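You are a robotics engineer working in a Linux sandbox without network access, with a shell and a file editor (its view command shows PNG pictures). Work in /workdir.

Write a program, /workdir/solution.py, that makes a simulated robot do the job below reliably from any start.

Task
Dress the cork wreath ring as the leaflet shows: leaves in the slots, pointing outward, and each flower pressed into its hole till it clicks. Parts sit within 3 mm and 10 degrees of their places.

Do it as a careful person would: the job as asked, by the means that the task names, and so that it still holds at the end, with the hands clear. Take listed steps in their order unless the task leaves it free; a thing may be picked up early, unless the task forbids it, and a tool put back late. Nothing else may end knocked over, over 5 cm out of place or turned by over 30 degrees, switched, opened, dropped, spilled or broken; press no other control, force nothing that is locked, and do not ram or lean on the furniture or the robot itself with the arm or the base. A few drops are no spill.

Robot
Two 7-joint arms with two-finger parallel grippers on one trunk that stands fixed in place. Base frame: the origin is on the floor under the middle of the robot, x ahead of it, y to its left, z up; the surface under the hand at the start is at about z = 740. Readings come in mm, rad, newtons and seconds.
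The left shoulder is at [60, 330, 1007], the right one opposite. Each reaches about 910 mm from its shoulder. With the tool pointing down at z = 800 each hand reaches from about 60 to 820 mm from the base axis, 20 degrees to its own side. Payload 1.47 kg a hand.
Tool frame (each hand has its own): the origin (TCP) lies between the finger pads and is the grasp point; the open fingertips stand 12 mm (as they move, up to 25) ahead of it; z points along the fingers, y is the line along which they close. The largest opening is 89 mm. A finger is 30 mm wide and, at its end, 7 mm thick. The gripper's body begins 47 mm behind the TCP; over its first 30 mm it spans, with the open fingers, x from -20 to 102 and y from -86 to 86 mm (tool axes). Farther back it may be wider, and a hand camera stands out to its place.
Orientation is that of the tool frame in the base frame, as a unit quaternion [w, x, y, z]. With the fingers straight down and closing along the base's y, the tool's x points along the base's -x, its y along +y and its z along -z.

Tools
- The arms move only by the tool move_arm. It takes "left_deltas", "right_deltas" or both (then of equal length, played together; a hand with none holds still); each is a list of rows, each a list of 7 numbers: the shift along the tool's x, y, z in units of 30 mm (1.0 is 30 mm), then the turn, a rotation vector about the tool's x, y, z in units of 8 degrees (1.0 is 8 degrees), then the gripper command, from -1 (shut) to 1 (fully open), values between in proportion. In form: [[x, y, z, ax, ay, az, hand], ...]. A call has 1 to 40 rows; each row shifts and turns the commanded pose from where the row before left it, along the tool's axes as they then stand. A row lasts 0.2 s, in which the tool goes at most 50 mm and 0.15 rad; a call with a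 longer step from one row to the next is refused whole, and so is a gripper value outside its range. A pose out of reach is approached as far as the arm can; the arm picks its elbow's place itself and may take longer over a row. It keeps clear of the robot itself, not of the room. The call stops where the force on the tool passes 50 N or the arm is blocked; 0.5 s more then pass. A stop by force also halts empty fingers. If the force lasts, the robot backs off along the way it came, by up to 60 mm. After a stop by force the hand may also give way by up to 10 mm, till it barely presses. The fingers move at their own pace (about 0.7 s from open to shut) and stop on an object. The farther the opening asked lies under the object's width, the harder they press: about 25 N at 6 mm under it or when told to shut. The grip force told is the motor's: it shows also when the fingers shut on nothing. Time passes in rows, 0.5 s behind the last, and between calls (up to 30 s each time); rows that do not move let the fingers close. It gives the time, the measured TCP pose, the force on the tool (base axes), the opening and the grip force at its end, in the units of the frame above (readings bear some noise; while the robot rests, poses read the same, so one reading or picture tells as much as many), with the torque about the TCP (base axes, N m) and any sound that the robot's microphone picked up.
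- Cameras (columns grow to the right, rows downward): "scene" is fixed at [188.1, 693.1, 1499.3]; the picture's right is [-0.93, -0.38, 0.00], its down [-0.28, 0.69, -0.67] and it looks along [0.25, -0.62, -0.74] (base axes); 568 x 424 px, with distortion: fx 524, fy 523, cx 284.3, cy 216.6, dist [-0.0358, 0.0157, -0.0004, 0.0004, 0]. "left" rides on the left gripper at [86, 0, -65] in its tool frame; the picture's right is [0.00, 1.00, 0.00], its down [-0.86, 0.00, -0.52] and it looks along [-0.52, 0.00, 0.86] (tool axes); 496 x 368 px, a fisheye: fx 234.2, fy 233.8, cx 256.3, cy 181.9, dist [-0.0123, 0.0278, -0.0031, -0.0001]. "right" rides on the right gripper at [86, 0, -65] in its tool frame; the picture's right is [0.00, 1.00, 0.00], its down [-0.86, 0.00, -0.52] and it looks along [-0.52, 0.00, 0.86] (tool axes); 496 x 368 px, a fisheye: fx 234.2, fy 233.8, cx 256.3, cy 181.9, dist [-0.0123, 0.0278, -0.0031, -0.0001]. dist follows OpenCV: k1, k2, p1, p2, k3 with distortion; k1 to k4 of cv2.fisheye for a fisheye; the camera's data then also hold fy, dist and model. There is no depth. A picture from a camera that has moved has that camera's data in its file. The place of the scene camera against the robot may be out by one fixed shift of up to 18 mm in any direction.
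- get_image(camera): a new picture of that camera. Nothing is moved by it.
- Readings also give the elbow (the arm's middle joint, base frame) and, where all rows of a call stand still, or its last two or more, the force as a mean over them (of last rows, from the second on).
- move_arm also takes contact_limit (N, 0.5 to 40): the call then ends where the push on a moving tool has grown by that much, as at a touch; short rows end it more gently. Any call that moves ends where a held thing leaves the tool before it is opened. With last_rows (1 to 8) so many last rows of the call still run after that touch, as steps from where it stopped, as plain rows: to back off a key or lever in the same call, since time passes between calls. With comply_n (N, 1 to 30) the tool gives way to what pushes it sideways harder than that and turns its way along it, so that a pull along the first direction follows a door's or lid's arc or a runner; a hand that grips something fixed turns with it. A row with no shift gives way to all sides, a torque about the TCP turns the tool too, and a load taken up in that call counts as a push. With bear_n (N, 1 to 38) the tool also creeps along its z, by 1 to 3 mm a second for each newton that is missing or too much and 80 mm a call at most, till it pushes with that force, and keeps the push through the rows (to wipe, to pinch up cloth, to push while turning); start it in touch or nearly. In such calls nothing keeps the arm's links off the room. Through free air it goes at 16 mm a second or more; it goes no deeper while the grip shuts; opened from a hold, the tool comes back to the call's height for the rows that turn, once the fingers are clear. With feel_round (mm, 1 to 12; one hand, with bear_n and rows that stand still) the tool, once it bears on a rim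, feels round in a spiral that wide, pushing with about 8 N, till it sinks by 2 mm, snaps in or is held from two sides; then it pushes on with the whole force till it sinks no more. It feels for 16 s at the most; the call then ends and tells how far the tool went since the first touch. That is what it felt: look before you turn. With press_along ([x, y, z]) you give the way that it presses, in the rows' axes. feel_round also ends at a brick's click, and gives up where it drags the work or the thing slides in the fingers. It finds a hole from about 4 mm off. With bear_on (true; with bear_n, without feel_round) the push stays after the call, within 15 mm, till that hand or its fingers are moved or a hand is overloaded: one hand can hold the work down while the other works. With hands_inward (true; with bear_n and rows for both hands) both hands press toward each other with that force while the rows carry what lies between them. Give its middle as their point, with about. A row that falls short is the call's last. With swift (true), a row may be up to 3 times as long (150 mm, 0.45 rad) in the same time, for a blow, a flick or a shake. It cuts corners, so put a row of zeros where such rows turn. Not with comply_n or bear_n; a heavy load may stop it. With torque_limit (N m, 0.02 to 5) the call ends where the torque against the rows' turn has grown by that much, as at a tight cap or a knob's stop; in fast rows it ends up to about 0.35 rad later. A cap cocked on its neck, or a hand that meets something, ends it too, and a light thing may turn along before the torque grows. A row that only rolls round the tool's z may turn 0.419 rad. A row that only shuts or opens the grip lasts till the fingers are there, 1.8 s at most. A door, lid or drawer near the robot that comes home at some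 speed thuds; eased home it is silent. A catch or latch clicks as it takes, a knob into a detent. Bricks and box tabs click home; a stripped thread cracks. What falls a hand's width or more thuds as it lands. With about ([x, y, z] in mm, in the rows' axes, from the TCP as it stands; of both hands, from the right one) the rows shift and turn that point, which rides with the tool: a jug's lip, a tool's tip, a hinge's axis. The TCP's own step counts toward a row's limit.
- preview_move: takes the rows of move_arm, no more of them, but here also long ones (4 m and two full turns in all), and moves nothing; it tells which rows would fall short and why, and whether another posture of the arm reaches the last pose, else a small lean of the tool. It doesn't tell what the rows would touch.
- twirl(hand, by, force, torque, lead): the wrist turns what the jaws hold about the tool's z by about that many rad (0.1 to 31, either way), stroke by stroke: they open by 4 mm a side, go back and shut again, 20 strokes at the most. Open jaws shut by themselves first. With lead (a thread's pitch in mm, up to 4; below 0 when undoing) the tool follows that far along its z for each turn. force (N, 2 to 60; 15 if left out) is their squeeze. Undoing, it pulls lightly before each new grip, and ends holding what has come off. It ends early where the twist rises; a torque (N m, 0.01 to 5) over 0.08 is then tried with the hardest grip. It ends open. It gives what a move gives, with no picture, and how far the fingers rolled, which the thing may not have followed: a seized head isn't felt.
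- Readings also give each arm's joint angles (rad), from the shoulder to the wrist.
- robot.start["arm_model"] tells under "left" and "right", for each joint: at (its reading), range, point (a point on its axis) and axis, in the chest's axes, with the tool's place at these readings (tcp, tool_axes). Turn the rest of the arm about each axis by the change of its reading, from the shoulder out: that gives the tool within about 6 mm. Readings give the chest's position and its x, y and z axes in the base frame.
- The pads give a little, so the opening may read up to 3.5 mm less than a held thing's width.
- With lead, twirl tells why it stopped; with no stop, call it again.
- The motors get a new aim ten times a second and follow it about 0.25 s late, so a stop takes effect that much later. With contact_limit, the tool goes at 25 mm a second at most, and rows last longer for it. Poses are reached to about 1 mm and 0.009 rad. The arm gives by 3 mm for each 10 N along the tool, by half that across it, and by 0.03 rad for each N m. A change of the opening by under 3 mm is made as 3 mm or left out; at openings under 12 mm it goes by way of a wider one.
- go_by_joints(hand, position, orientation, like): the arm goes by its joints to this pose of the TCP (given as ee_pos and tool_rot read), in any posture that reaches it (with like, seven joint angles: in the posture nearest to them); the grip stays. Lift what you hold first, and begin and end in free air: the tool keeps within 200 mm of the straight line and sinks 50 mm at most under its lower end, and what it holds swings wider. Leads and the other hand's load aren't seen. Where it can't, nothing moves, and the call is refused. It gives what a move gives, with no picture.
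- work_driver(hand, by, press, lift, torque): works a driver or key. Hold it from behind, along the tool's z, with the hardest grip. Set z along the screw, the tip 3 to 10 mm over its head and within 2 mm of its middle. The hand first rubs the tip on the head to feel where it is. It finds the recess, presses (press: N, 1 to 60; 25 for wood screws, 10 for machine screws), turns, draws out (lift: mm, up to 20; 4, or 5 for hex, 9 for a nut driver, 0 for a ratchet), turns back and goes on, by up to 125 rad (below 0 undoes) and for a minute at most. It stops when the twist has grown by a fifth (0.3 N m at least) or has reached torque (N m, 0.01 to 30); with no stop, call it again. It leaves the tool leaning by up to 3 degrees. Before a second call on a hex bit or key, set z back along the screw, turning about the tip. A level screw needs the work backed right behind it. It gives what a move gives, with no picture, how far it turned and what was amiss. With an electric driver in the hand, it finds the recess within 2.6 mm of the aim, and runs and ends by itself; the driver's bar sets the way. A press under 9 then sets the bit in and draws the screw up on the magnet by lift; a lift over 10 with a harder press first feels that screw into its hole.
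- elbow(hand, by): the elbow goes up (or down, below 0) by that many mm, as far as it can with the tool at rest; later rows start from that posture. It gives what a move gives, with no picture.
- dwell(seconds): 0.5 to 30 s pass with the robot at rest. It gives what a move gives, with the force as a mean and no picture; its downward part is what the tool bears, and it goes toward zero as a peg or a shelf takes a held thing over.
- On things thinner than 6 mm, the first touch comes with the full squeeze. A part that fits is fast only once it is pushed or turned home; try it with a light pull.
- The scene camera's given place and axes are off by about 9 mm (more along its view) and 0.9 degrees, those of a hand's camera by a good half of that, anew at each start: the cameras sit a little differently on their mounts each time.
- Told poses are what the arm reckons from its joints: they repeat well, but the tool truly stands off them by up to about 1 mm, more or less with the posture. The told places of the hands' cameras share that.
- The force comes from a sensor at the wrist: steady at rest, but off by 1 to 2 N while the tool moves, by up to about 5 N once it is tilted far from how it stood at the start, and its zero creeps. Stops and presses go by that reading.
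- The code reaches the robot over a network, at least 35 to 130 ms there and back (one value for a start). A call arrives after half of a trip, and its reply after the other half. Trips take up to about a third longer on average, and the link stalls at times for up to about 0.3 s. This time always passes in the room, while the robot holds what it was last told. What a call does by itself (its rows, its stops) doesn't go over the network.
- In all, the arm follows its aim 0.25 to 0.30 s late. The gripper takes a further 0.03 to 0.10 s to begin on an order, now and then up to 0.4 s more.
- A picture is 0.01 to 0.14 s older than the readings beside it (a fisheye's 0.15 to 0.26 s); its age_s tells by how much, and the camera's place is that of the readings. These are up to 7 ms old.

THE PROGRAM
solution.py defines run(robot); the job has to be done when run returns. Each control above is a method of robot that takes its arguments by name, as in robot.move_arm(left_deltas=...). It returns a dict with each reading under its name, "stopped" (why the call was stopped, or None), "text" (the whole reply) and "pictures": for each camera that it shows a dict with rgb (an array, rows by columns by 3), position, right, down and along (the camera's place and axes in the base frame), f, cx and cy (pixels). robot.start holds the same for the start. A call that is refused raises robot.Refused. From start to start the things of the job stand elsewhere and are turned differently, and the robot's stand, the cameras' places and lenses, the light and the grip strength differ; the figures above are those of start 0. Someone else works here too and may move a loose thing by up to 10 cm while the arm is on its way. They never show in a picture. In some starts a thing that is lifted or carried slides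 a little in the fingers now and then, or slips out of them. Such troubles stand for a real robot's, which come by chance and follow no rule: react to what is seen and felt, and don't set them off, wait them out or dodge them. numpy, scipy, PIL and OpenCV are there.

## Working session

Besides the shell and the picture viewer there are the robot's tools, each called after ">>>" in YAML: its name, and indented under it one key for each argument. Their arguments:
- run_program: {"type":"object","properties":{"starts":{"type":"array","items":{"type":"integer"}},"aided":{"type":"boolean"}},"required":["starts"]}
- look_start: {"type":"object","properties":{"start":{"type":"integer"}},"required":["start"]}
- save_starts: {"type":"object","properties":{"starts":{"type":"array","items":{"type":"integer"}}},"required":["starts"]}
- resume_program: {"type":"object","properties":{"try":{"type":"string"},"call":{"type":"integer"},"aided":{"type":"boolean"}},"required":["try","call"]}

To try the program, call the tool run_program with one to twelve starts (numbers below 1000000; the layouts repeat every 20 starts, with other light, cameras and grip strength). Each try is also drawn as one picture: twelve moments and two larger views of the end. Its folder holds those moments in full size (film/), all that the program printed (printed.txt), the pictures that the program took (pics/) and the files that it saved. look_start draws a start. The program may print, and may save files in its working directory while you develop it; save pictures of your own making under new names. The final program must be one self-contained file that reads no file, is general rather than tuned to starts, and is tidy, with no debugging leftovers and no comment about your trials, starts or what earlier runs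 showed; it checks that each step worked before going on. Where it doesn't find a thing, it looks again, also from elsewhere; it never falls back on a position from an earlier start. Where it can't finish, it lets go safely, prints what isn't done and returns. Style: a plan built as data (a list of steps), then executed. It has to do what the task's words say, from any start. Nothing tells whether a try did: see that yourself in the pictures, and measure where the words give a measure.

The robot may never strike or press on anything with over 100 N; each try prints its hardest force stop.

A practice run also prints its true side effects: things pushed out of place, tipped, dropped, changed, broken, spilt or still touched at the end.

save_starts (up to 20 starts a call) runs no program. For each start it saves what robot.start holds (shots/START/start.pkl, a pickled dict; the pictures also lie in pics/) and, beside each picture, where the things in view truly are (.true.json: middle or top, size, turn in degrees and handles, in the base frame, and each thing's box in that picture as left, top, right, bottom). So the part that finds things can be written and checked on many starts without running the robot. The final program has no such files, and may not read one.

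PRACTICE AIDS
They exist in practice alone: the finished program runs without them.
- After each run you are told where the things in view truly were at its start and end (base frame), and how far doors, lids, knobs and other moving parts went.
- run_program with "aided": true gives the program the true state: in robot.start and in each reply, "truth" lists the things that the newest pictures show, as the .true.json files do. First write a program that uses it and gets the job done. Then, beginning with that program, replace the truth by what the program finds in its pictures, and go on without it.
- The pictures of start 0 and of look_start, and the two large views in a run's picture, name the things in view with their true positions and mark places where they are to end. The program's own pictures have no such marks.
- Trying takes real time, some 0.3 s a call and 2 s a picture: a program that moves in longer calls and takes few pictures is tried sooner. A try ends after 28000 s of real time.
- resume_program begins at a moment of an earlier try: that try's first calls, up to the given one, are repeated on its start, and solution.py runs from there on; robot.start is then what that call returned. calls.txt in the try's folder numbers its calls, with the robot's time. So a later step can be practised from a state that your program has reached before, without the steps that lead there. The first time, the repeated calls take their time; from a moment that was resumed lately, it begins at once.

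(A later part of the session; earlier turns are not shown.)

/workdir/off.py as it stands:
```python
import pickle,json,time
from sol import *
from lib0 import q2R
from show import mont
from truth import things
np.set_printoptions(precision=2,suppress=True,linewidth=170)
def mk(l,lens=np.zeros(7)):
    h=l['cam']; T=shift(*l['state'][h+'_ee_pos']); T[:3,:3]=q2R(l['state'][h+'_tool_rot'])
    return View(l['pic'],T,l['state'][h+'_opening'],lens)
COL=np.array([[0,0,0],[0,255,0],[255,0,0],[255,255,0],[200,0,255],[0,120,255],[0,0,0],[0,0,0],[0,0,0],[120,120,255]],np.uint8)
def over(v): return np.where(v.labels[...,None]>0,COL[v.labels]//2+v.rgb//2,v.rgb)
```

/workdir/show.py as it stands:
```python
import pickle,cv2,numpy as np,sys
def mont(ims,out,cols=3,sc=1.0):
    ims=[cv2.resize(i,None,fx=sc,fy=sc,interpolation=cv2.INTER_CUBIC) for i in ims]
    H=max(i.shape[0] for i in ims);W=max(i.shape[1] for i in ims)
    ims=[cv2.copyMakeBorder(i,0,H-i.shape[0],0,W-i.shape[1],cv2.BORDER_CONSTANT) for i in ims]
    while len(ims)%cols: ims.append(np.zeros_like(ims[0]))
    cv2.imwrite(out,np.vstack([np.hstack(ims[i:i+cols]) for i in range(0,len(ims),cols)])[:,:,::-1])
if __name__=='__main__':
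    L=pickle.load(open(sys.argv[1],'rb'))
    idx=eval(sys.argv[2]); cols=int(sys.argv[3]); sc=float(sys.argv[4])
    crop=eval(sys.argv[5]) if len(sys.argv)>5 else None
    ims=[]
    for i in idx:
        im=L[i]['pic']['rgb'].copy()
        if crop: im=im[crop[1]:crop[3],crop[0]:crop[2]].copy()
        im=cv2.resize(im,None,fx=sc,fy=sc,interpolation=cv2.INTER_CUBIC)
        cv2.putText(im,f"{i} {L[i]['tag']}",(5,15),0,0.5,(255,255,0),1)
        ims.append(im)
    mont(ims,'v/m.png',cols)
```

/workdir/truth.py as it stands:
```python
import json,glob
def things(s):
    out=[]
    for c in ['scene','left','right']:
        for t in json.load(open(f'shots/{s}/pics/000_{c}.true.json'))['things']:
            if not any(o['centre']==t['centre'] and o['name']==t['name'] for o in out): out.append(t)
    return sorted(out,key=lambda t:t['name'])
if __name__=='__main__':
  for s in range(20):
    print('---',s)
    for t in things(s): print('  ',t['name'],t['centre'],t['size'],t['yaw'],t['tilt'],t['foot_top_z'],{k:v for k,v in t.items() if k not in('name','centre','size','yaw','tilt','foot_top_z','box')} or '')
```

```bash
cd /workdir && cat src/g_job.py src/z_dev.py; cat build.py
```

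```text
# ---------------------------------------------------------------- the handling

# Where the peg is set down on one try after another, from where the place is seen.
DITHER = ((0, 0), (0.5, 0), (0, 0), (-0.8, 0), (0.8, 0), (0, 0.7), (0, -0.7), (1.7, 0), (-1.7, 0))

# The turns in which a part may be laid down, the handiest first.
LEAF_LAYINGS = [turn(y=18), turn(y=8) @ turn(x=180), turn(x=90), turn(x=-90)]
FLOWER_LAYINGS = [turn(y=side * angle) for angle in (54, 70, 88, 120) for side in (1, -1)]


class Job(Site):
    def get_ready(self):
        for arm in self.arms:
            arm.park(50)

    def put(self, kind, name):
        """Bring a part of this kind into its place, unless there is one."""
        if name not in self.filled:
            self.insert(self.fetch(kind, name), name)

    def recover(self):
        """Free both hands and look anew."""
        self.let_go()
        self.seek_ring(self.use(self.busy or self.arms[0]))
        if all(arm.lens.any() for arm in self.arms):
            self.survey()

    def let_go(self):
        for arm in sorted(self.arms, key=lambda arm: arm is not self.busy):
            if arm.grips():
                self.lay_down(self.use(arm))
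            arm.load = None
            arm.rise(LOOK_HEIGHT)
            arm.set_fingers(89)

    def stand_clear(self):
        self.let_go()
        for arm in self.arms:
            arm.park(0 if self.ring is None else self.ring[1, 3])

    # -- taking a part

    def fetch(self, kind, name):
        """Take a loose part of this kind, ready for its place. Gives the arm that holds it."""
        for _ in range(24):
            spots = [spot for spot in self.loose if spot.kind == kind and spot.snags < 3]
            if not spots:
                break
            spot = min(spots, key=self.rank)
            arm = self.arms[int(spot.middle[1] < self.ring[1, 3]) ^ (spot.snags == 2)]
            part, views = self.examine(arm, spot)
            if part is None:
                note('none', spot.middle, len(views))
                spot.snags = max(2, spot.snags + 1)
                continue
            spot.middle, ground = place(part.pose, SHAPES[kind].middle), self.surroundings(part, views)
            grasp, taker = best_grasp(arm, ground, placing_grasps(part)), arm
            note('part', kind, part.pose[:3, 3], tilt(part.pose), part.pose[2, 1], heading(part.pose[:, 0 if kind == 'leaf' else 2]), part.quality, grasp and (grasp.cost, tool_angles(grasp.tool)))
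            if grasp is None:
                spot.snags += 1
                if spot.snags == 1 and min(spots, key=self.rank) is not spot:
                    continue
                grasp, taker = best_grasp(arm, ground, carrying_grasps(part)), None
            if grasp is None and kind == 'leaf':
                grasp, taker = best_grasp(arm, ground, passing_grasps(part)), self.other(arm)
            if grasp is None:
                note('NO GRASP')
                continue
            held = grasp.held if taker is arm else inv(BUD_GRASP)
            if taker and not self.facings(taker, kind, held, seat(self.ring, name)):
                self.drag_ring(taker, kind, held, name)
                spot.snags = max(0, spot.snags - 1)
                continue
            self.grip(arm, part, grasp)
            self.loose.remove(spot)
            if taker is None:
                self.lay_down(arm)
                continue
            if taker is not arm:
                self.pass_over(arm, taker)
            return taker
        raise Trouble(f'no {kind} could be taken')

    def rank(self, spot):
        """Parts on the ring come first, then those on the boards; awkward ones and specks on a cloth come last."""
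        on_ring = norm((spot.middle - self.ring[:3, 3])[:2]) < RING_OUTER + 30
        in_rack = any(on_board(board, -20)[cell(spot.middle)] for board in self.boards)
        return spot.snags - 1.5 * on_ring - 0.2 * in_rack + 3 * (self.tall[cell(spot.middle)] > TABLE)

    def grip(self, arm, part, grasp):
        arm.set_fingers(grasp.opening)
        view = arm.look_from(shift(z=35) @ grasp.tool)
        outline = Outline(view, part.kind, place(part.pose, SHAPES[part.kind].middle))
        note('still', quality(part.kind, part.pose, [outline]), tool_angles(grasp.tool), grasp.cost)
        if quality(part.kind, part.pose, [outline]) < 0.6:
            raise Trouble(f'the {part.kind} is no longer where it was')
        arm.lower(grasp.tool)
        arm.set_fingers(grasp.width - 7)
        off = (inv(arm.pose) @ grasp.tool)[:3, 3]
        note('grip', arm.opening, arm.force, off)
        if not arm.holds(grasp.width):
            arm.set_fingers(grasp.opening)
            raise Trouble(f'the fingers did not shut on the {part.kind} as they should')
        arm.load = part.kind, shift(off[0], 0, off[2]) @ grasp.held
        arm.lift(22, 8)
        if not arm.holds(grasp.width):
            raise Trouble(f'the {part.kind} slipped out')

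    def pass_over(self, giver, taker):
        """Hand a leaf over above the table, so that the taker gets it by the bud."""
        kind, held = giver.load
        axes = np.array([held[2, :3], BUD_GRASP[:3, 2], BUD_GRASP[:3, 0]])
        half = np.arccos(np.clip(axes[0] @ axes[1], -1, 1)) / 2
        wanted = [(0, -arm.sign * np.sin(half), -np.cos(half)) for arm in (giver, taker)] + [(0, 0, 1)]
        leaf = shift(np.clip(self.ring[0, 3], 430, 530), self.ring[1, 3] / 2, PARK_HEIGHT - 20)
        leaf[:3, :3] = Rotation.align_vectors(wanted, axes, [1, 1, half > 1.2])[0].as_matrix()
        width = giver.opening
        giver.rise(CARRY_HEIGHT)
        try:
            giver.glide(leaf @ inv(held))
            taker.asked = 32
            taker.travel(leaf @ BUD_GRASP @ shift(z=-110))
            taker.move(leaf @ BUD_GRASP @ shift(z=-30))
            note('pass', giver.joints, taker.joints, giver.opening, taker.look() and '')
            if not giver.holds(width):
                raise Trouble('the leaf slipped out')
            taker.feel(leaf @ BUD_GRASP, 3, 2)
            taker.set_fingers(SHAPES[kind].width - 7)
            off = (inv(taker.pose) @ leaf @ BUD_GRASP)[:3, 3]
            note('passed', off, taker.opening, taker.force, giver.force, taker.look() and '')
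            if not taker.holds(SHAPES[kind].width):
                taker.set_fingers(32)
                raise Trouble('the other hand did not get the leaf')
            giver.set_fingers(20)
            giver.load, taker.load = None, (kind, shift(off[0], 0, off[2]) @ inv(BUD_GRASP))
        finally:
            empty, self.busy = (taker, giver) if giver.load else (giver, taker)
            empty.move(empty.aim @ shift(z=-110))
            empty.park(self.ring[1, 3])
            self.busy.glide(self.busy.hovering((*leaf[:2, 3], PARK_HEIGHT - 50), self.busy.twist(self.busy.aim)))

    def lay_down(self, arm):
        """Lay the held part on a free patch of a board, if possible so that it is easy to take again."""
        kind, held = arm.load
        shape, width, heights = SHAPES[kind], round(arm.opening), self.heights(self.loose)
        ground, room = Ground(heights), elbow_room(heights == BOARD_TOP)
        handy = np.minimum(room, 50) - abs(norm(GRID - arm.shoulder[:2], axis=-1) - 440) / 20
        pose = next(self.layings(arm, ground, peaks(handy * (room > 28), 0, 45, 8), width), None)
        if pose is None:
            raise Trouble(f'there is no room to lay the {kind} down')
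        arm.travel(shift(z=25) @ pose @ inv(held))
        arm.feel(shift(z=-8) @ pose @ inv(held), 2, 1.5)
        note('laid', place(pose, shape.middle), tilt(pose), heading(pose[:, 2]), (arm.pose @ held)[2, 3] - pose[2, 3])
        arm.set_fingers(width + 14)
        arm.load = None
        self.loose.insert(0, Loose(kind, place(pose, shape.middle)))
        arm.move(arm.aim @ shift(z=-35), 12)

    def layings(self, arm, ground, patches, width):
        """Poses in which the arm can lay its part on one of the patches, the best first."""
        kind, held = arm.load
        shape, rests = SHAPES[kind], LEAF_LAYINGS if kind == 'leaf' else FLOWER_LAYINGS
        for choosy, rest, patch in product((True, False), rests, patches):
            if tilt(rest @ inv(held)) < 125:
                continue
            rest = rest @ inv(shift(*shape.middle))
            height = BOARD_TOP - place(rest, np.vstack([*shape.pieces, shape.peg]))[:, 2].min()
            options = []
            for yaw in range(0, 360, 30):
                pose = shift(*patch, height) @ turn(z=yaw) @ rest
                laying = best_grasp(arm, ground, [Grasp(0, pose @ inv(held), held, width + 14, width)])
                taking = best_grasp(arm, ground, placing_grasps(Part(kind, pose, 1))) if choosy and laying else laying
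                if taking:
                    options.append((laying.cost + taking.cost, yaw, pose))
            if options:
                yield min(options)[2]

    # -- the ring

    def facings(self, arm, kind, held, target):
        """The turns on a place in which the arm reaches it, the easiest first."""
        tools = [(target @ facing @ inv(held), facing) for facing in ring_facings(kind)]
        return [facing for tool, facing in sorted(tools, key=lambda pair: arm.strain(pair[0])) if arm.works_at(tool)]

    def drag_ring(self, arm, kind, held, name):
        """Hook a hand into the ring and draw it as little as will bring the places within reach."""
        heights, centre = self.heights(self.loose, with_ring=False), self.ring[:2, 3]
        limits = [(room, min(least, room[cell(centre)] - 2)) for room, least in
                  ((elbow_room(heights == TABLE), RING_OUTER + 6), (elbow_room(heights <= BOARD_TOP), RING_OUTER + 46))]
        front = min([board.pose[0, 3] for board in self.boards], default=centre[0]) - 80
        spare = 15 * compass(arm.bearing(centre))

        def serves(move, names):
            path, ring = cell(centre + np.linspace(0, 1, 8)[:, None] * move), shift(*(move + spare)) @ self.ring
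            return (centre[0] + move[0] > front and all(room[path].min() >= least for room, least in limits)
                    and all(self.facings(arm, kind, held, seat(ring, other)) for other in names))

        moves = sorted(box((-160, 60), (-140, 140), (0, 0), 9.9)[::2, :2], key=norm)
        wanted = [[other for other in PLACES if other[:4] == name[:4] and other not in self.filled], [name]]
        move = next((move for names in wanted for move in moves if serves(move, names)), None)
        if move is None:
            raise Trouble(f'{name} cannot be brought within reach')
        way = np.r_[compass(heading(move)), 0]
        hooks = [tool_pose((*centre, TABLE + 32) + 30 * way, heading(move) + side) for side in (90, -90)]
        hook = min(hooks, key=self.use(arm).strain)
        arm.travel(shift(z=LOOK_HEIGHT - hook[2, 3]) @ hook)
        arm.set_fingers(0)
        try:
            arm.lower(hook)
            arm.feel(shift(*(norm(move) + 22) * way) @ hook, 12, 5)
            note('drag', move, arm.pose[:2, 3] - hook[:2, 3], arm.force)
            arm.move(shift(*-20 * way) @ arm.aim)
        finally:
            arm.rise(LOOK_HEIGHT)
        arm.asked = 89
        self.seek_ring(arm)

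    # -- putting a part in

    def line_up(self, arm, name):
        """Hover beside a place and see it and the held part together. Gives the pose that the part is to have."""
        for back, high, lost in ((0, 0, False), (5, 6, False), (0, 0, True), (5, 6, False), (10, 14, False)):
            if lost:
                self.seek_ring(arm)
            kind, held = arm.load
            facings = self.facings(arm, kind, held, seat(self.ring, name))
            if not facings:
                raise Trouble(f'{name} is out of reach')
            hover = shift((-15 if kind == 'leaf' else 4) + back, 0, high + 11 - SHAPES[kind].peg[2])
            goal = seat(self.ring, name) @ facings[0] @ hover @ inv(held)
            if norm(goal[:3, 3] - arm.aim[:3, 3]) > 35:
                arm.travel(shift(z=30) @ goal)
            arm.lower(goal)
            if not arm.holds(SHAPES[kind].width):
                raise Trouble(f'the {kind} slipped out')
            view = arm.look()
            target, pose = self.sight(view, name), measure_held(view, kind, view.tool @ held)
            if pose is not None:
                arm.load = kind, inv(view.tool) @ pose
                change = inv(held) @ arm.load[1]
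                note('held', place(change, SHAPES[kind].peg) - SHAPES[kind].peg, rotation_vector(change))
            if target is not None and pose is not None:
                return target @ facings[0]
            note('UNSEEN', target is None, pose is None)
        raise Trouble(f'{name} and the {arm.load[0]} could not be lined up')

    def insert(self, arm, name):
        kind = arm.load[0]
        shape, depth = SHAPES[kind], -SHAPES[kind].peg[2]

        def height():
            return (arm.pose @ arm.load[1] @ (*shape.peg, 1))[2] - RING_TOP

        def push(limit, most):
            """Gives how far the part sank."""
            before = height()
            arm.feel(shift(z=-min(most, before + depth + 3)) @ arm.aim, limit, 0.8)
            note('  push', limit, place(inv(target) @ arm.pose @ arm.load[1], shape.peg), arm.force, arm.clicked)
            return before - height()

        arm.clicked = False
        for attempt, dither in enumerate(DITHER):
            target = self.line_up(arm, name)
            note('try', name, attempt)
            arm.move(target @ shift(*dither, depth + height()) @ inv(arm.load[1]))
            push(3, 32)
            while -8 < height() < 1.5 and push(6, 8) > 0.5:
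                pass
            if height() <= -8:
                break
            # The peg stands on the ring's top, which shows how low it hangs in the hand.
            if attempt == 1 or not -4 < height() < 0:
                arm.load = kind, inv(arm.pose) @ shift(z=-height()) @ arm.pose @ arm.load[1]
            arm.lift(11 - height())
        else:
            raise Trouble(f'the {kind} does not go into {name}')
        for limit in (5, 8) if kind == 'leaf' else (8, 13, 20):
            if not (height() < 1 - depth if kind == 'leaf' else arm.clicked):
                push(limit, 7)
        arm.set_fingers(shape.width + 12)
        arm.load = None
        arm.lift(50)
        if kind != 'leaf' and not arm.clicked:
            self.press_home(arm, target)
        self.check(arm.look(), kind, name, target)
        self.filled[name] = kind

    def press_home(self, arm, target):
        """Press on a flower with the shut fingertips till it clicks."""
        over = tool_pose(place(target, (0, 0, 80)), tool_angles(arm.aim)[2])
        arm.move(shift(z=25) @ over)
        arm.set_fingers(0)
        arm.move(over)
        for limit in (12, 22, 34):
            if not arm.clicked:
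                arm.feel(shift(z=-27) @ over, limit, 1)
                note('  home', limit, arm.pose[2, 3], arm.force, arm.clicked)
        arm.move(shift(z=25) @ over)
        arm.set_fingers(89)
        if not arm.clicked:
            raise Trouble('the flower did not click')

    def check(self, view, kind, name, target):
        """See that a part sits in its place."""
        seen = self.sight(view, name) if kind == 'leaf' else None
        target = target if seen is None else seen
        outlines = [Outline(view, kind, place(target, SHAPES[kind].middle))]
        pose = fit_pose(kind, target, outlines, np.array([9, 9, 0.02, 0.02, 0.02, 9 if kind == 'leaf' else 0.02]))
        error = inv(target) @ pose
        note('check', error[:3, 3], rotation_vector(error), quality(kind, pose, outlines))
        far = norm(error[:3, 3]) > (3.5 if kind == 'leaf' else 6) or norm(rotation_vector(error)) > 9
        if far or quality(kind, pose, outlines) < 0.6:
            raise Trouble(f'the {kind} does not sit in its place')


# ---------------------------------------------------------------- the plan

Step = namedtuple('Step', 'action arguments', defaults=[()])
TRIES = 4


def opening_steps(job):
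    return [Step(job.get_ready), *(Step(job.calibrate, (arm,)) for arm in job.arms), Step(job.survey)]


def dressing_steps(job):
    """The leaflet's steps. After each the wreath is inspected, and whatever is missing is put in again."""
    steps, puts = [], []
    for kind, names in LEAFLET:
        # Awkward leaves come last and by the right hand, so the places nearest to it are kept for them.
        names = sorted(names, key=lambda name: -norm(seat(job.ring, name)[:3, 3] - job.arms[1].shoulder))
        new = [Step(job.put, (kind, name)) for name in names]
        puts += new
        steps += new + [Step(job.inspect)] + puts
    return steps


def execute(job, step):
    """Do a step, looking anew after each trouble. Tells whether it worked."""
    for attempt in range(TRIES):
        try:
            if attempt:
                job.recover()
            step.action(*step.arguments)
            return True
        except Trouble as trouble:
            note('TROUBLE', step.action.__name__, trouble)
            print(f'{step.action.__name__}: {trouble}')
    return False


def run(robot):
    job = Job(robot)
    if all(execute(job, step) for step in opening_steps(job)):
        given_up = []
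        for step in dressing_steps(job):
            if step not in given_up and not execute(job, step):
                given_up.append(step)
    execute(job, Step(job.stand_clear))
    missing = [f'{kind} in {name}' for kind, names in LEAFLET for name in names if name not in job.filled]
    print('Not done: ' + ', '.join(missing) if missing else 'The wreath is dressed.')


import os, pickle, sys, time
np.set_printoptions(precision=1, suppress=True, linewidth=250)
_n = [0]; _t = [0]
def _fmt(x):
    if isinstance(x, (float, np.floating)): return f'{x:.2f}'
    if isinstance(x, np.ndarray): return '[' + ' '.join(f'{v:.1f}' for v in x.ravel()) + ']'
    if isinstance(x, (list, tuple)): return '(' + ' '.join(_fmt(v) for v in x) + ')'
    if isinstance(x, dict): return ' '.join(f'{k}:{_fmt(v)}' for k, v in x.items())
    return str(x)[:150]
def note(*a):
    with open('log.txt', 'a') as f: f.write(f'{_t[0]:.0f}s p{_n[0] - 1} ' + ' '.join(_fmt(x) for x in a) + '\n')
_init = View.__init__
def _vinit(self, picture, tool, opening, lens):
    _init(self, picture, tool, opening, lens)
    if _t[0]:
        os.makedirs('views', exist_ok=True)
        pickle.dump((picture, tool, opening, lens), open(f'views/{_n[0]}.pkl', 'wb')); _n[0] += 1
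View.__init__ = _vinit
_read = Arm.read
def _aread(self, reply):
    _read(self, reply); _t[0] = reply['time_s'] + 1e-3
    if self.side == 'right' and reply['right_elbow'][1] < -440:
        with open('elbow.txt', 'a') as f: f.write(f"{_t[0]:.0f}s {_fmt(np.array(reply['right_elbow']))} {_fmt(self.pose[:3, 3])}\n")
    if reply.get('stopped') and 'as much as was asked' not in reply['stopped'] or 'sound' in reply['text']:
        with open('stops.txt', 'a') as f: f.write(f"{_t[0]:.0f}s {reply['stopped']} | {[l for l in reply['text'].split(chr(10)) if not l.startswith(('left', 'right', 'chest', 'time_s', 'stopped'))]}\n")
Arm.read = _aread
import glob,sys
src=''.join(open(f).read() for f in sorted(glob.glob('/workdir/src/[a-y]_*.py')))
open('/workdir/sol.py','w').write(src+"\ndef note(*a): print(*a)\n")
open('/workdir/solution.py','w').write(src+open('/workdir/src/z_dev.py').read()+(open(sys.argv[1]).read() if len(sys.argv)>1 else ''))
```

```bash
cd /workdir && cat lv.py; sed -n '1,400p' runs/017_start3/log.txt | grep -v "  push" | sed -n '60,220p' | cut -c1-230
```

```text
from off import *
import glob
def LV(run,n,lens=None):
    p,t,o,l=pickle.load(open(f'{glob.glob("runs/"+run+"*")[0]}/views/{n}.pkl','rb')); return View(p,t,o,l if lens is None else lens)
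if __name__=='__main__':
    import sys
    run=sys.argv[1]; idx=eval(sys.argv[2]); cols=int(sys.argv[3]); sc=float(sys.argv[4]); crop=eval(sys.argv[5]) if len(sys.argv)>5 else None
    ims=[]
    for i in idx:
        im=LV(run,i).rgb
        if crop: im=im[crop[1]:crop[3],crop[0]:crop[2]]
        im=cv2.resize(im,None,fx=sc,fy=sc,interpolation=cv2.INTER_CUBIC); cv2.putText(im,str(i),(4,16),0,.55,(255,255,0),1); ims.append(im)
    mont(ims,'v/m.png',cols)
511s p73 part leaf [407.7 408.8 757.3] 0.70 0.00 -47.68 0.99 (1.09 [-0.5 -0.4 -47.7])
518s p74 still 0.93 [-0.5 -0.4 -47.7] 1.09
523s p74 grip 14.00 [-0.2 0.1 0.0] [0.1 -0.1 0.0]
533s p75 held [3.6 -1.0 0.2] [-0.0 -2.0 -1.5]
533s p75 try slot 5 0
543s p76 held [0.4 -0.0 0.0] [0.0 0.0 0.0]
543s p76 try slot 5 1
553s p77 held [-2.1 0.1 -0.0] [-0.0 0.0 -0.0]
553s p77 try slot 5 2
568s p78 check [1.5 0.1 0.0] [0.0 -0.0 -0.1] 1.00
578s p81 part leaf [597.0 306.1 753.7] 0.88 -0.01 154.47 0.99 (1.78 [0.3 0.7 154.5])
584s p82 still 0.96 [0.3 0.7 154.5] 1.78
589s p82 grip 14.00 [-0.4 -0.1 0.0] [0.5 -0.3 -0.3]
598s p83 held [-0.2 -0.9 0.2] [0.0 -2.0 1.5]
598s p83 try slot 6 0
607s p84 held [-0.1 0.1 0.1] [0.0 -1.0 0.0]
607s p84 try slot 6 1
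620s p85 held [-0.5 -0.3 0.2] [0.0 -2.0 1.0]
620s p85 try slot 6 2
636s p86 check [1.5 -0.2 0.0] [-0.0 -0.0 0.6] 1.00
647s p89 part leaf [312.3 349.9 753.7] 17.76 -0.01 -128.26 1.00 None
656s p92 part leaf [520.1 282.1 764.0] 90.15 0.97 -161.36 0.94 None
661s p93 still 0.95 [6.2 -18.9 -161.3] 0.13
666s p93 grip 4.30 [-0.7 -0.3 0.1] [0.1 0.1 0.1]
695s p94 pass (1.90 -0.32 -1.38 2.18 0.58 0.72 -3.06) (0.89 -0.23 -0.50 2.30 0.82 0.90 2.42) 4.30 
700s p95 passed [0.0 -0.7 -0.5] 14.00 [-0.2 0.9 0.5] [-0.7 -0.3 0.2] 
722s p96 held [-4.3 -0.2 0.1] [0.0 -1.0 -0.0]
722s p96 try slot 8 0
729s p97 held [5.2 0.3 0.4] [-0.0 -3.0 0.0]
729s p97 try slot 8 1
740s p98 check [1.4 0.4 -0.0] [0.0 0.0 -0.6] 0.99
754s p101 part leaf [312.4 350.2 753.6] 17.88 -0.02 -128.79 1.00 None
759s p102 still 0.99 [-11.7 9.4 -128.8] 7.08
764s p102 grip 14.30 [-0.8 -0.6 0.3] [0.2 0.2 -0.3]
775s p102 laid [497.5 285.0 772.1] 18.00 180.00 -0.38
788s p105 part leaf [524.5 303.3 763.6] 89.66 0.97 -173.31 0.92 None
794s p106 still 0.94 [2.6 -19.8 -173.5] 0.05
797s p106 grip 4.30 [-0.9 -0.4 0.1] [0.0 0.4 -0.5]
824s p107 pass (1.90 -0.32 -1.38 2.18 0.59 0.72 -3.06) (0.87 -0.23 -0.49 2.30 0.82 0.89 2.43) 1.60 
836s p107 TROUBLE put the leaf slipped out
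846s p107 laid [497.5 285.0 772.4] 90.00 120.00 7.70
859s p108 ring [454.1 -18.7] -65.71
893s p116 board [455.0 292.5] 0.00 0.80
893s p116 board [455.0 -347.5] 0.00 0.73
893s p116 loose ((l [528.0 300.0] 0) (r [310.0 -492.0] 0) (r [310.0 -320.0] 0) (r [378.0 -275.0] 0) (p [532.0 -428.0] 0) (p [455.0 -428.0] 0) (p [585.0 -362.0] 0) (p [630.0 530.0] 0) (p [692.0 558.0] 0) (d [402.0 -508.0] 0) (d [45
910s p119 part leaf [532.4 293.9 764.3] 89.50 0.97 -162.04 0.91 None
916s p120 still 0.93 [6.6 -18.8 -162.3] 0.12
920s p120 grip 4.30 [-0.6 -0.3 0.3] [-0.0 0.4 -0.1]
949s p121 pass (1.90 -0.32 -1.38 2.18 0.58 0.72 -3.06) (0.89 -0.23 -0.50 2.30 0.82 0.89 2.43) 4.30 
954s p122 passed [-0.6 -0.5 -0.3] 14.00 [-0.7 1.2 0.7] [-0.6 0.0 0.0] 
975s p123 held [-4.3 -0.5 0.4] [-0.1 -3.0 -4.0]
975s p123 try slot 7 0
982s p124 held [5.3 0.3 0.4] [0.0 -3.0 0.5]
982s p124 try slot 7 1
993s p125 check [1.5 0.3 -0.0] [0.0 -0.0 -0.5] 0.99
998s p126 ring [453.7 -19.5] -65.04
1014s p131 part rose [379.0 -274.3 757.8] 0.05 0.00 -117.33 0.95 (0.03 [-4.6 17.3 -165.0])
1020s p132 still 0.90 [-4.6 17.3 -165.0] 0.03
1024s p132 grip 44.80 [-0.5 1.4 0.1] [-0.1 -0.0 0.2]
1033s p133 held [-0.4 0.0 0.0] [0.0 2.0 -0.0]
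1033s p133 try hole 1 0
1047s p134 check [0.3 0.5 -0.0] [0.0 0.0 -0.0] 0.97
1058s p137 part rose [311.1 -489.7 754.1] 0.09 0.00 -178.78 0.95 (0.01 [9.0 15.5 150.0])
1063s p138 still 0.92 [9.0 15.5 150.0] 0.01
1068s p138 grip 44.80 [-0.4 1.3 0.2] [-0.3 -0.1 -0.1]
1077s p139 held [-1.1 0.1 -0.0] [0.0 1.0 -0.0]
1077s p139 try hole 5 0
1091s p140 check [0.9 0.4 -0.0] [-0.0 0.0 0.0] 0.92
1101s p143 part rose [310.6 -319.4 754.9] 0.04 0.00 -24.30 0.95 (0.01 [0.0 18.0 180.0])
1106s p144 still 0.10 [0.0 18.0 180.0] 0.01
1106s p144 TROUBLE put the rose is no longer where it was
1113s p145 ring [454.5 -18.8] -65.77
1155s p155 board [455.0 290.0] 0.00 0.80
1155s p155 board [455.0 -347.5] 0.00 0.76
1155s p155 loose ((r [285.0 -270.0] 0) (p [532.0 -425.0] 0) (p [455.0 -428.0] 0) (p [585.0 -362.0] 0) (p [685.0 548.0] 0) (p [630.0 528.0] 0) (d [402.0 -508.0] 0) (d [455.0 -272.0] 0) (d [320.0 -402.0] 0))
1172s p158 part rose [290.1 -285.7 749.7] 54.35 -0.01 121.09 0.92 None
1179s p159 still 0.97 [25.7 15.5 -58.9] 3.50
1183s p159 grip 44.00 [-0.4 1.2 -0.1] [-0.3 -0.1 -0.3]
1197s p159 laid [500.0 -335.0 779.4] 54.00 -30.00 0.06
1211s p162 part rose [485.2 -324.3 766.3] 54.93 -0.10 -27.98 0.94 (0.76 [17.3 32.6 -28.0])
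1220s p163 still 0.93 [17.3 32.6 -28.0] 0.76
1225s p163 grip 43.50 [-0.4 1.2 -0.4] [0.2 -0.1 0.2]
1236s p164 held [-1.5 -0.4 -0.0] [0.0 -1.0 -0.0]
1236s p164 try hole 9 0
1249s p165 check [1.4 0.0 -0.0] [0.0 0.0 0.0] 0.92
1254s p166 ring [454.6 -19.1] -65.36
1270s p171 part poppy [530.0 -424.9 757.5] 0.05 0.00 -26.90 0.93 (0.02 [4.6 17.3 165.0])
1275s p172 still 0.80 [4.6 17.3 165.0] 0.02
1280s p172 grip 43.50 [-0.3 1.5 -0.3] [-0.2 0.2 -0.1]
1289s p173 held [0.2 0.5 -0.0] [-0.0 0.0 0.0]
1289s p173 try hole 2 0
1304s p174 check [1.5 0.5 0.0] [-0.0 -0.0 0.0] 0.93
1316s p177 part poppy [454.7 -424.8 757.2] 0.01 -0.00 177.99 0.95 (0.01 [4.7 17.4 165.0])
1321s p178 still 0.85 [4.7 17.4 165.0] 0.01
1325s p178 grip 43.50 [-0.7 1.3 -0.5] [-0.4 0.5 -0.4]
1330s p178 TROUBLE put the right arm did not get through: stopped (right hand): the held thing left the tool; the commanded pose is now the measured one
1335s p179 ring [454.5 -18.8] -65.51
1373s p187 board [455.0 292.5] 0.00 0.80
1373s p187 board [455.0 -347.5] 0.00 0.81
1373s p187 loose ((p [585.0 -362.0] 0) (p [695.0 -165.0] 0) (p [630.0 530.0] 0) (p [692.0 558.0] 0) (d [402.0 -508.0] 0) (d [455.0 -272.0] 0) (d [320.0 -402.0] 0))
1392s p190 part poppy [576.5 -351.8 748.4] 54.67 -0.10 -47.87 0.86 (4.09 [24.2 21.9 -47.9])
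1401s p191 still 0.93 [24.2 21.9 -47.9] 4.09
1405s p191 grip 44.30 [-1.4 1.4 -0.3] [0.3 -0.1 0.0]
1416s p192 held [2.2 -1.3 -0.0] [-0.0 -1.0 0.0]
1416s p192 try hole 4 0
1427s p193 held [-0.5 0.4 -0.0] [0.0 -0.0 -0.0]
1427s p193 try hole 4 1
1456s p193   home 12 823.70 [-1.4 0.7 0.2] True
1459s p194 check [1.8 0.7 0.0] [-0.0 -0.0 -0.0] 0.92
1468s p197 part poppy [692.3 -153.0 747.8] 54.25 -0.01 -59.31 0.95 None
1468s p197 NO GRASP
1478s p200 part poppy [692.2 -152.9 748.3] 54.49 -0.01 -58.64 0.95 None
1478s p200 NO GRASP
1492s p203 part poppy [693.1 -152.6 748.2] 54.46 -0.02 -58.17 0.96 None
1492s p203 NO GRASP
1502s p206 none [630.0 530.0 774.0] 3
1511s p209 none [692.5 557.5 774.0] 3
1511s p209 none [630.0 530.0 774.0] 0
1511s p209 none [692.5 557.5 774.0] 0
1511s p209 TROUBLE put no poppy could be taken
1518s p210 ring [455.1 -18.0] -65.63
1564s p220 board [455.0 290.0] 0.00 0.80
1564s p220 board [455.0 -347.5] 0.00 0.81
1564s p220 loose ((p [690.0 -162.0] 0) (p [628.0 525.0] 0) (p [685.0 548.0] 0) (d [402.0 -508.0] 0) (d [455.0 -272.0] 0) (d [320.0 -405.0] 0))
1580s p223 part poppy [693.6 -153.3 747.2] 54.02 -0.05 -53.69 0.93 None
1580s p223 NO GRASP
1591s p226 part poppy [693.5 -152.9 746.5] 54.24 -0.05 -54.11 0.92 None
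1591s p226 NO GRASP
1605s p229 part poppy [693.8 -152.5 747.4] 54.56 -0.06 -53.01 0.96 None
1605s p229 NO GRASP
1617s p232 none [627.5 525.0 774.0] 3
1626s p235 none [685.0 547.5 774.0] 3
1626s p235 none [627.5 525.0 774.0] 0
1626s p235 none [685.0 547.5 774.0] 0
1626s p235 TROUBLE put no poppy could be taken
1633s p236 ring [455.3 -17.9] -65.60
1670s p244 board [455.0 292.5] 0.00 0.79
1670s p244 board [455.0 -347.5] 0.00 0.80
1670s p244 loose ((p [695.0 -165.0] 0) (p [630.0 530.0] 0) (p [692.0 558.0] 0) (d [402.0 -508.0] 0) (d [455.0 -272.0] 0) (d [320.0 -402.0] 0))
1684s p247 part poppy [693.4 -153.1 747.3] 54.36 -0.05 -53.95 0.93 None
1684s p247 NO GRASP
1693s p250 part poppy [693.5 -153.2 747.5] 54.45 -0.05 -53.57 0.93 None
1693s p250 NO GRASP
1706s p253 part poppy [693.9 -152.4 747.9] 54.60 -0.05 -53.92 0.96 None
1706s p253 NO GRASP
1716s p256 none [630.0 530.0 774.0] 3
1725s p259 none [692.5 557.5 774.0] 3
1725s p259 none [630.0 530.0 774.0] 0
1725s p259 none [692.5 557.5 774.0] 0
1725s p259 TROUBLE put no poppy could be taken
1732s p260 ring [455.3 -18.0] -65.60
1777s p270 board [455.0 290.0] 0.00 0.80
1777s p270 board [455.0 -347.5] 0.00 0.81
1777s p270 loose ((p [692.0 -162.0] 0) (p [628.0 528.0] 0) (p [685.0 550.0] 0) (d [402.0 -508.0] 0) (d [455.0 -272.0] 0) (d [320.0 -402.0] 0))
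1789s p273 part poppy [693.1 -152.5 747.7] 54.73 -0.05 -53.93 0.93 None
1795s p274 still 0.96 [-24.2 -17.7 126.1] 9.35
1800s p274 grip 43.50 [-1.1 1.4 -0.8] [0.0 0.3 -0.1]
1811s p274 laid [500.0 -335.0 779.4] 54.00 -30.00 -2.10
1825s p277 part poppy [485.8 -324.5 765.3] 54.88 -0.07 -31.29 0.94 (0.75 [19.2 31.5 -31.3])
1834s p278 still 0.87 [19.2 31.5 -31.3] 0.75
1839s p278 grip 43.50 [-1.0 1.0 -0.7] [-0.2 -0.0 0.4]
```

```bash
cd /workdir && sed -n '1,500p' runs/017_start3/log.txt | grep -v "  push" | sed -n '220,300p' | cut -c1-230; python3 lv.py 017_start3 "[195,196,197,274,184,185]" 3 1.0; cat off.py | head -60
```

```text
1839s p278 grip 43.50 [-1.0 1.0 -0.7] [-0.2 -0.0 0.4]
1849s p279 held [-1.8 0.3 0.0] [-0.0 0.0 0.0]
1849s p279 try hole 7 0
1864s p280 check [1.0 -0.4 0.0] [-0.0 -0.0 0.0] 0.93
1870s p281 ring [454.1 -17.9] -65.79
1884s p286 part dahlia [454.7 -274.3 757.6] 0.01 0.00 -103.81 0.96 (0.03 [-4.7 17.4 -165.0])
1889s p287 still 0.87 [-4.7 17.4 -165.0] 0.03
1894s p287 grip 44.80 [-1.1 1.4 -0.8] [-0.2 0.3 0.2]
1904s p288 held [1.0 -1.2 0.0] [0.0 3.0 0.0]
1904s p288 try hole 3 0
1914s p289 held [1.1 0.5 -0.0] [0.0 -0.0 -0.0]
1914s p289 try hole 3 1
1924s p290 UNSEEN False True
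1926s p291 held [-1.6 -0.1 0.0] [0.0 1.0 0.0]
1926s p291 try hole 3 2
1940s p292 UNSEEN False True
1942s p293 held [1.2 0.1 -0.0] [0.0 -2.0 -0.0]
1942s p293 try hole 3 3
1972s p293   home 12 823.90 [-1.4 0.5 -0.3] True
1975s p294 check [0.2 0.3 0.0] [-0.0 -0.0 -0.0] 0.93
1986s p297 part dahlia [402.1 -506.2 754.0] 0.01 0.00 -132.62 0.94 (0.01 [9.0 15.6 150.0])
1992s p298 still 0.91 [9.0 15.6 150.0] 0.01
1996s p298 grip 44.30 [-1.8 0.9 1.4] [-0.0 0.3 0.6]
2005s p299 held [-1.2 2.5 -0.0] [0.0 2.0 0.0]
2005s p299 try hole 6 0
2019s p300 check [1.0 -1.4 0.0] [-0.0 0.0 -0.0] 0.90
2030s p303 part dahlia [330.4 -403.8 747.4] 54.81 -0.04 -174.72 0.87 None
2035s p304 still 0.85 [-1.4 14.9 -174.7] 1.11
2040s p304 grip 43.50 [-2.3 0.9 2.0] [0.5 0.0 0.2]
2053s p304 laid [500.0 -335.0 781.4] 54.00 -150.00 -3.96
2064s p307 part dahlia [515.4 -326.9 765.2] 54.90 -0.08 -150.02 0.85 (0.16 [18.4 -32.0 -150.0])
2070s p308 still 0.89 [18.4 -32.0 -150.0] 0.16
2074s p308 grip 43.50 [-1.2 1.0 -1.1] [-0.7 -0.3 -0.1]
2085s p309 held [1.4 -0.2 -0.0] [0.0 1.0 -0.0]
2085s p309 try hole 8 0
2095s p310 held [-0.0 0.0 0.0] [0.0 0.0 0.0]
2095s p310 try hole 8 1
2104s p311 held [-2.0 -0.1 0.0] [0.0 -1.0 0.0]
2104s p311 UNSEEN True False
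2106s p312 held [-0.8 -0.1 -0.0] [0.0 1.0 0.0]
2106s p312 try hole 8 2
2120s p313 check [-0.7 0.6 -0.0] [-0.0 0.0 -0.0] 0.88
2124s p314 ring [455.7 -18.3] -66.01
import pickle,json,time
from sol import *
from lib0 import q2R
from show import mont
from truth import things
np.set_printoptions(precision=2,suppress=True,linewidth=170)
def mk(l,lens=np.zeros(7)):
    h=l['cam']; T=shift(*l['state'][h+'_ee_pos']); T[:3,:3]=q2R(l['state'][h+'_tool_rot'])
    return View(l['pic'],T,l['state'][h+'_opening'],lens)
COL=np.array([[0,0,0],[0,255,0],[255,0,0],[255,255,0],[200,0,255],[0,120,255],[0,0,0],[0,0,0],[0,0,0],[120,120,255]],np.uint8)
def over(v): return np.where(v.labels[...,None]>0,COL[v.labels]//2+v.rgb//2,v.rgb)
```

View /workdir/v/m.png

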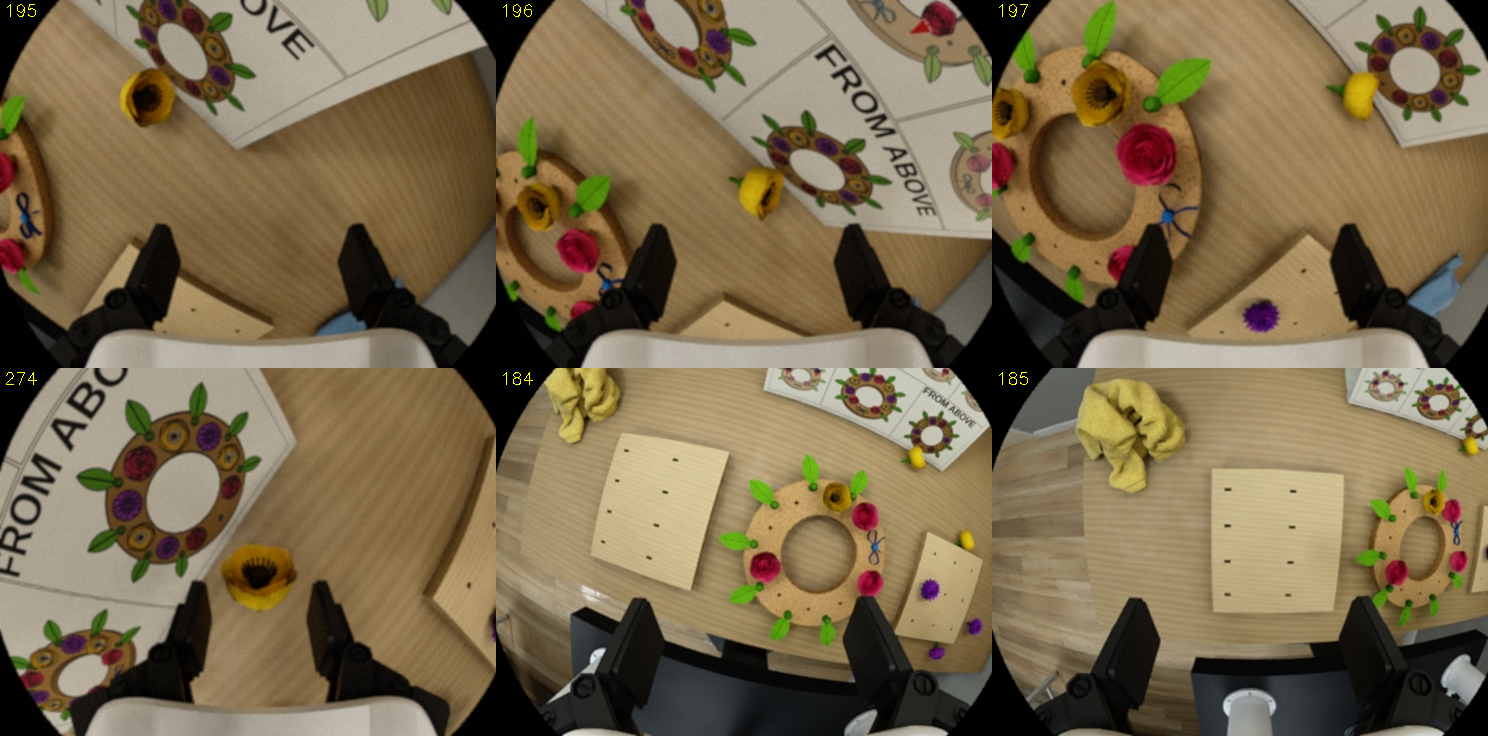

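```bash
cd /workdir && ls runs/017_start3; cat runs/017_start3/stops.txt | cut -c1-330 | grep -v "snap" ; awk '$0 ~ /13[23][0-9]\.[0-9]/' runs/017_start3/calls.txt | cut -c1-200 | head -30; cat runs/017_start11/stops.txt | cut -c1-330 | grep -v snap
```

```text
calls.txt
elbow.txt
film
film.png
log.txt
pics
printed.txt
solution.py
stops.txt
views
1330s stopped (right hand): the held thing left the tool; the commanded pose is now the measured one | []
851 1320.6 s move_arm
852 1320.7 s get_image
853 1323.5 s move_arm
854 1325.2 s move_arm
855 1326.8 s move_arm
856 1328.2 s move_arm
857 1329.6 s go_by_joints
858 1331.0 s move_arm
859 1331.7 s move_arm
860 1333.8 s go_by_joints
861 1335.0 s move_arm
862 1335.0 s get_image
863 1337.9 s go_by_joints
864 1339.8 s move_arm
865 1339.9 s get_image
532s stopped (left hand): the held thing left the tool; the commanded pose is now the measured one | ['heard: thud']
```

```bash
cd /workdir && grep -v "  push" runs/017_start11/log.txt | grep -n -B6 -A14 "TROUBLE\|try hole . 3" | cut -c1-220 | head -90
```

```text
56-490s p67 held [-1.0 1.0 -0.0] [0.0 -0.0 2.0]
57-490s p67 try slot 2 0
58-503s p68 check [1.6 -0.3 0.0] [0.0 -0.0 -0.9] 0.99
59-517s p71 part leaf [431.5 515.2 758.4] 0.67 -0.01 -91.36 1.00 (0.46 [0.3 -0.0 -91.4])
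60-523s p72 still 0.97 [0.3 -0.0 -91.4] 0.46
61-527s p72 grip 14.00 [-0.3 0.2 -0.7] [-0.1 0.1 0.3]
62:532s p72 TROUBLE put the left arm did not get through: stopped (left hand): the held thing left the tool; the commanded pose is now the measured one
63-540s p73 ring [454.4 133.2] -177.12
64-590s p83 board [400.0 430.0] -1.50 0.71
65-590s p83 board [407.5 -200.0] 0.00 0.80
66-590s p83 loose ((l [502.0 318.0] 0) (r [395.0 -345.0] 0) (r [480.0 -200.0] 0) (r [325.0 -340.0] 0) (p [252.0 -292.0] 0) (p [488.0 -342.0] 0) (p [482.0 -125.0] 0) (p [625.0 695.0] 0) (d [405.0 -125.0] 0) (d [408.0 -200
67-609s p86 part leaf [517.1 340.0 771.4] 168.47 0.05 -121.34 0.92 None
68-615s p87 still 0.91 [11.0 -3.4 -121.1] 0.29
69-620s p87 grip 2.80 [-0.2 0.2 1.7] [-0.8 -0.8 1.3]
70-650s p88 pass (-0.27 0.17 0.24 2.40 1.52 1.55 -2.56) (-0.22 0.20 0.49 2.35 1.74 1.34 -2.56) 2.80 
71-656s p89 passed [0.2 0.0 -0.2] 14.00 [2.7 1.0 -2.3] [-0.3 -0.5 -0.2] 
72-678s p90 held [-3.3 1.7 -0.5] [0.5 4.0 -15.0]
73-678s p90 try slot 1 0
74-689s p91 held [0.2 -0.9 -0.1] [-0.1 1.0 16.0]
75-689s p91 try slot 1 1
76-704s p92 check [1.8 0.0 -0.0] [0.0 -0.0 -1.6] 0.99
--
99-887s p120 grip 43.50 [0.8 0.7 0.4] [0.2 0.3 0.3]
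100-897s p121 held [1.7 -0.5 0.0] [-0.0 1.0 0.0]
101-897s p121 try hole 7 0
102-911s p122 check [-0.8 0.3 0.0] [0.0 -0.0 -0.0] 0.92
103-922s p125 part poppy [256.3 -288.9 755.0] 0.02 0.00 -5.82 0.97 (1.11 [0.0 22.0 180.0])
104-929s p126 still 0.00 [0.0 22.0 180.0] 1.11
105:929s p126 TROUBLE put the poppy is no longer where it was
106-937s p127 ring [452.5 131.0] -176.94
107-973s p135 board [400.0 430.0] -1.50 0.80
108-973s p135 board [405.0 -200.0] 0.00 0.81
109-973s p135 loose ((p [488.0 -342.0] 0) (p [272.0 -345.0] 0) (p [632.0 700.0] 0) (d [405.0 -200.0] 0) (d [405.0 -125.0] 0) (d [270.0 -210.0] 0))
110-992s p138 part poppy [487.2 -340.5 753.6] 0.00 -0.00 125.59 0.95 (0.01 [0.0 18.0 180.0])
111-998s p139 still 0.92 [0.0 18.0 180.0] 0.01
112-1003s p139 grip 43.30 [1.2 0.4 0.5] [0.3 -0.3 0.1]
113-1014s p140 held [1.1 -1.0 0.0] [-0.0 1.0 0.0]
114-1014s p140 try hole 4 0
115-1031s p141 check [-1.4 0.2 -0.0] [-0.0 -0.0 0.0] 0.94
116-1042s p144 part poppy [264.6 -330.6 748.5] 55.01 0.12 -74.41 0.95 None
117-1052s p145 still 0.97 [28.9 8.1 -74.4] 7.92
118-1057s p145 grip 43.30 [0.6 -0.1 -0.4] [-0.4 -0.4 -0.3]
119-1072s p145 laid [467.5 -242.5 779.4] 54.00 150.00 -3.53
--
151-1345s p180 try hole 3 0
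152-1355s p181 held [0.4 -0.4 0.0] [0.0 -0.0 -0.0]
153-1355s p181 try hole 3 1
154-1366s p182 held [-1.2 0.3 0.0] [0.0 -0.0 -0.0]
155-1366s p182 try hole 3 2
156-1378s p183 held [-0.5 -0.2 -0.0] [0.0 0.0 0.0]
157:1378s p183 try hole 3 3
158-1389s p184 held [0.1 0.0 0.0] [0.0 0.0 -0.0]
159-1389s p184 try hole 3 4
160-1403s p185 check [0.3 0.3 -0.0] [-0.0 0.0 -0.0] 0.86
161-1408s p186 ring [440.5 107.4] -176.61
```

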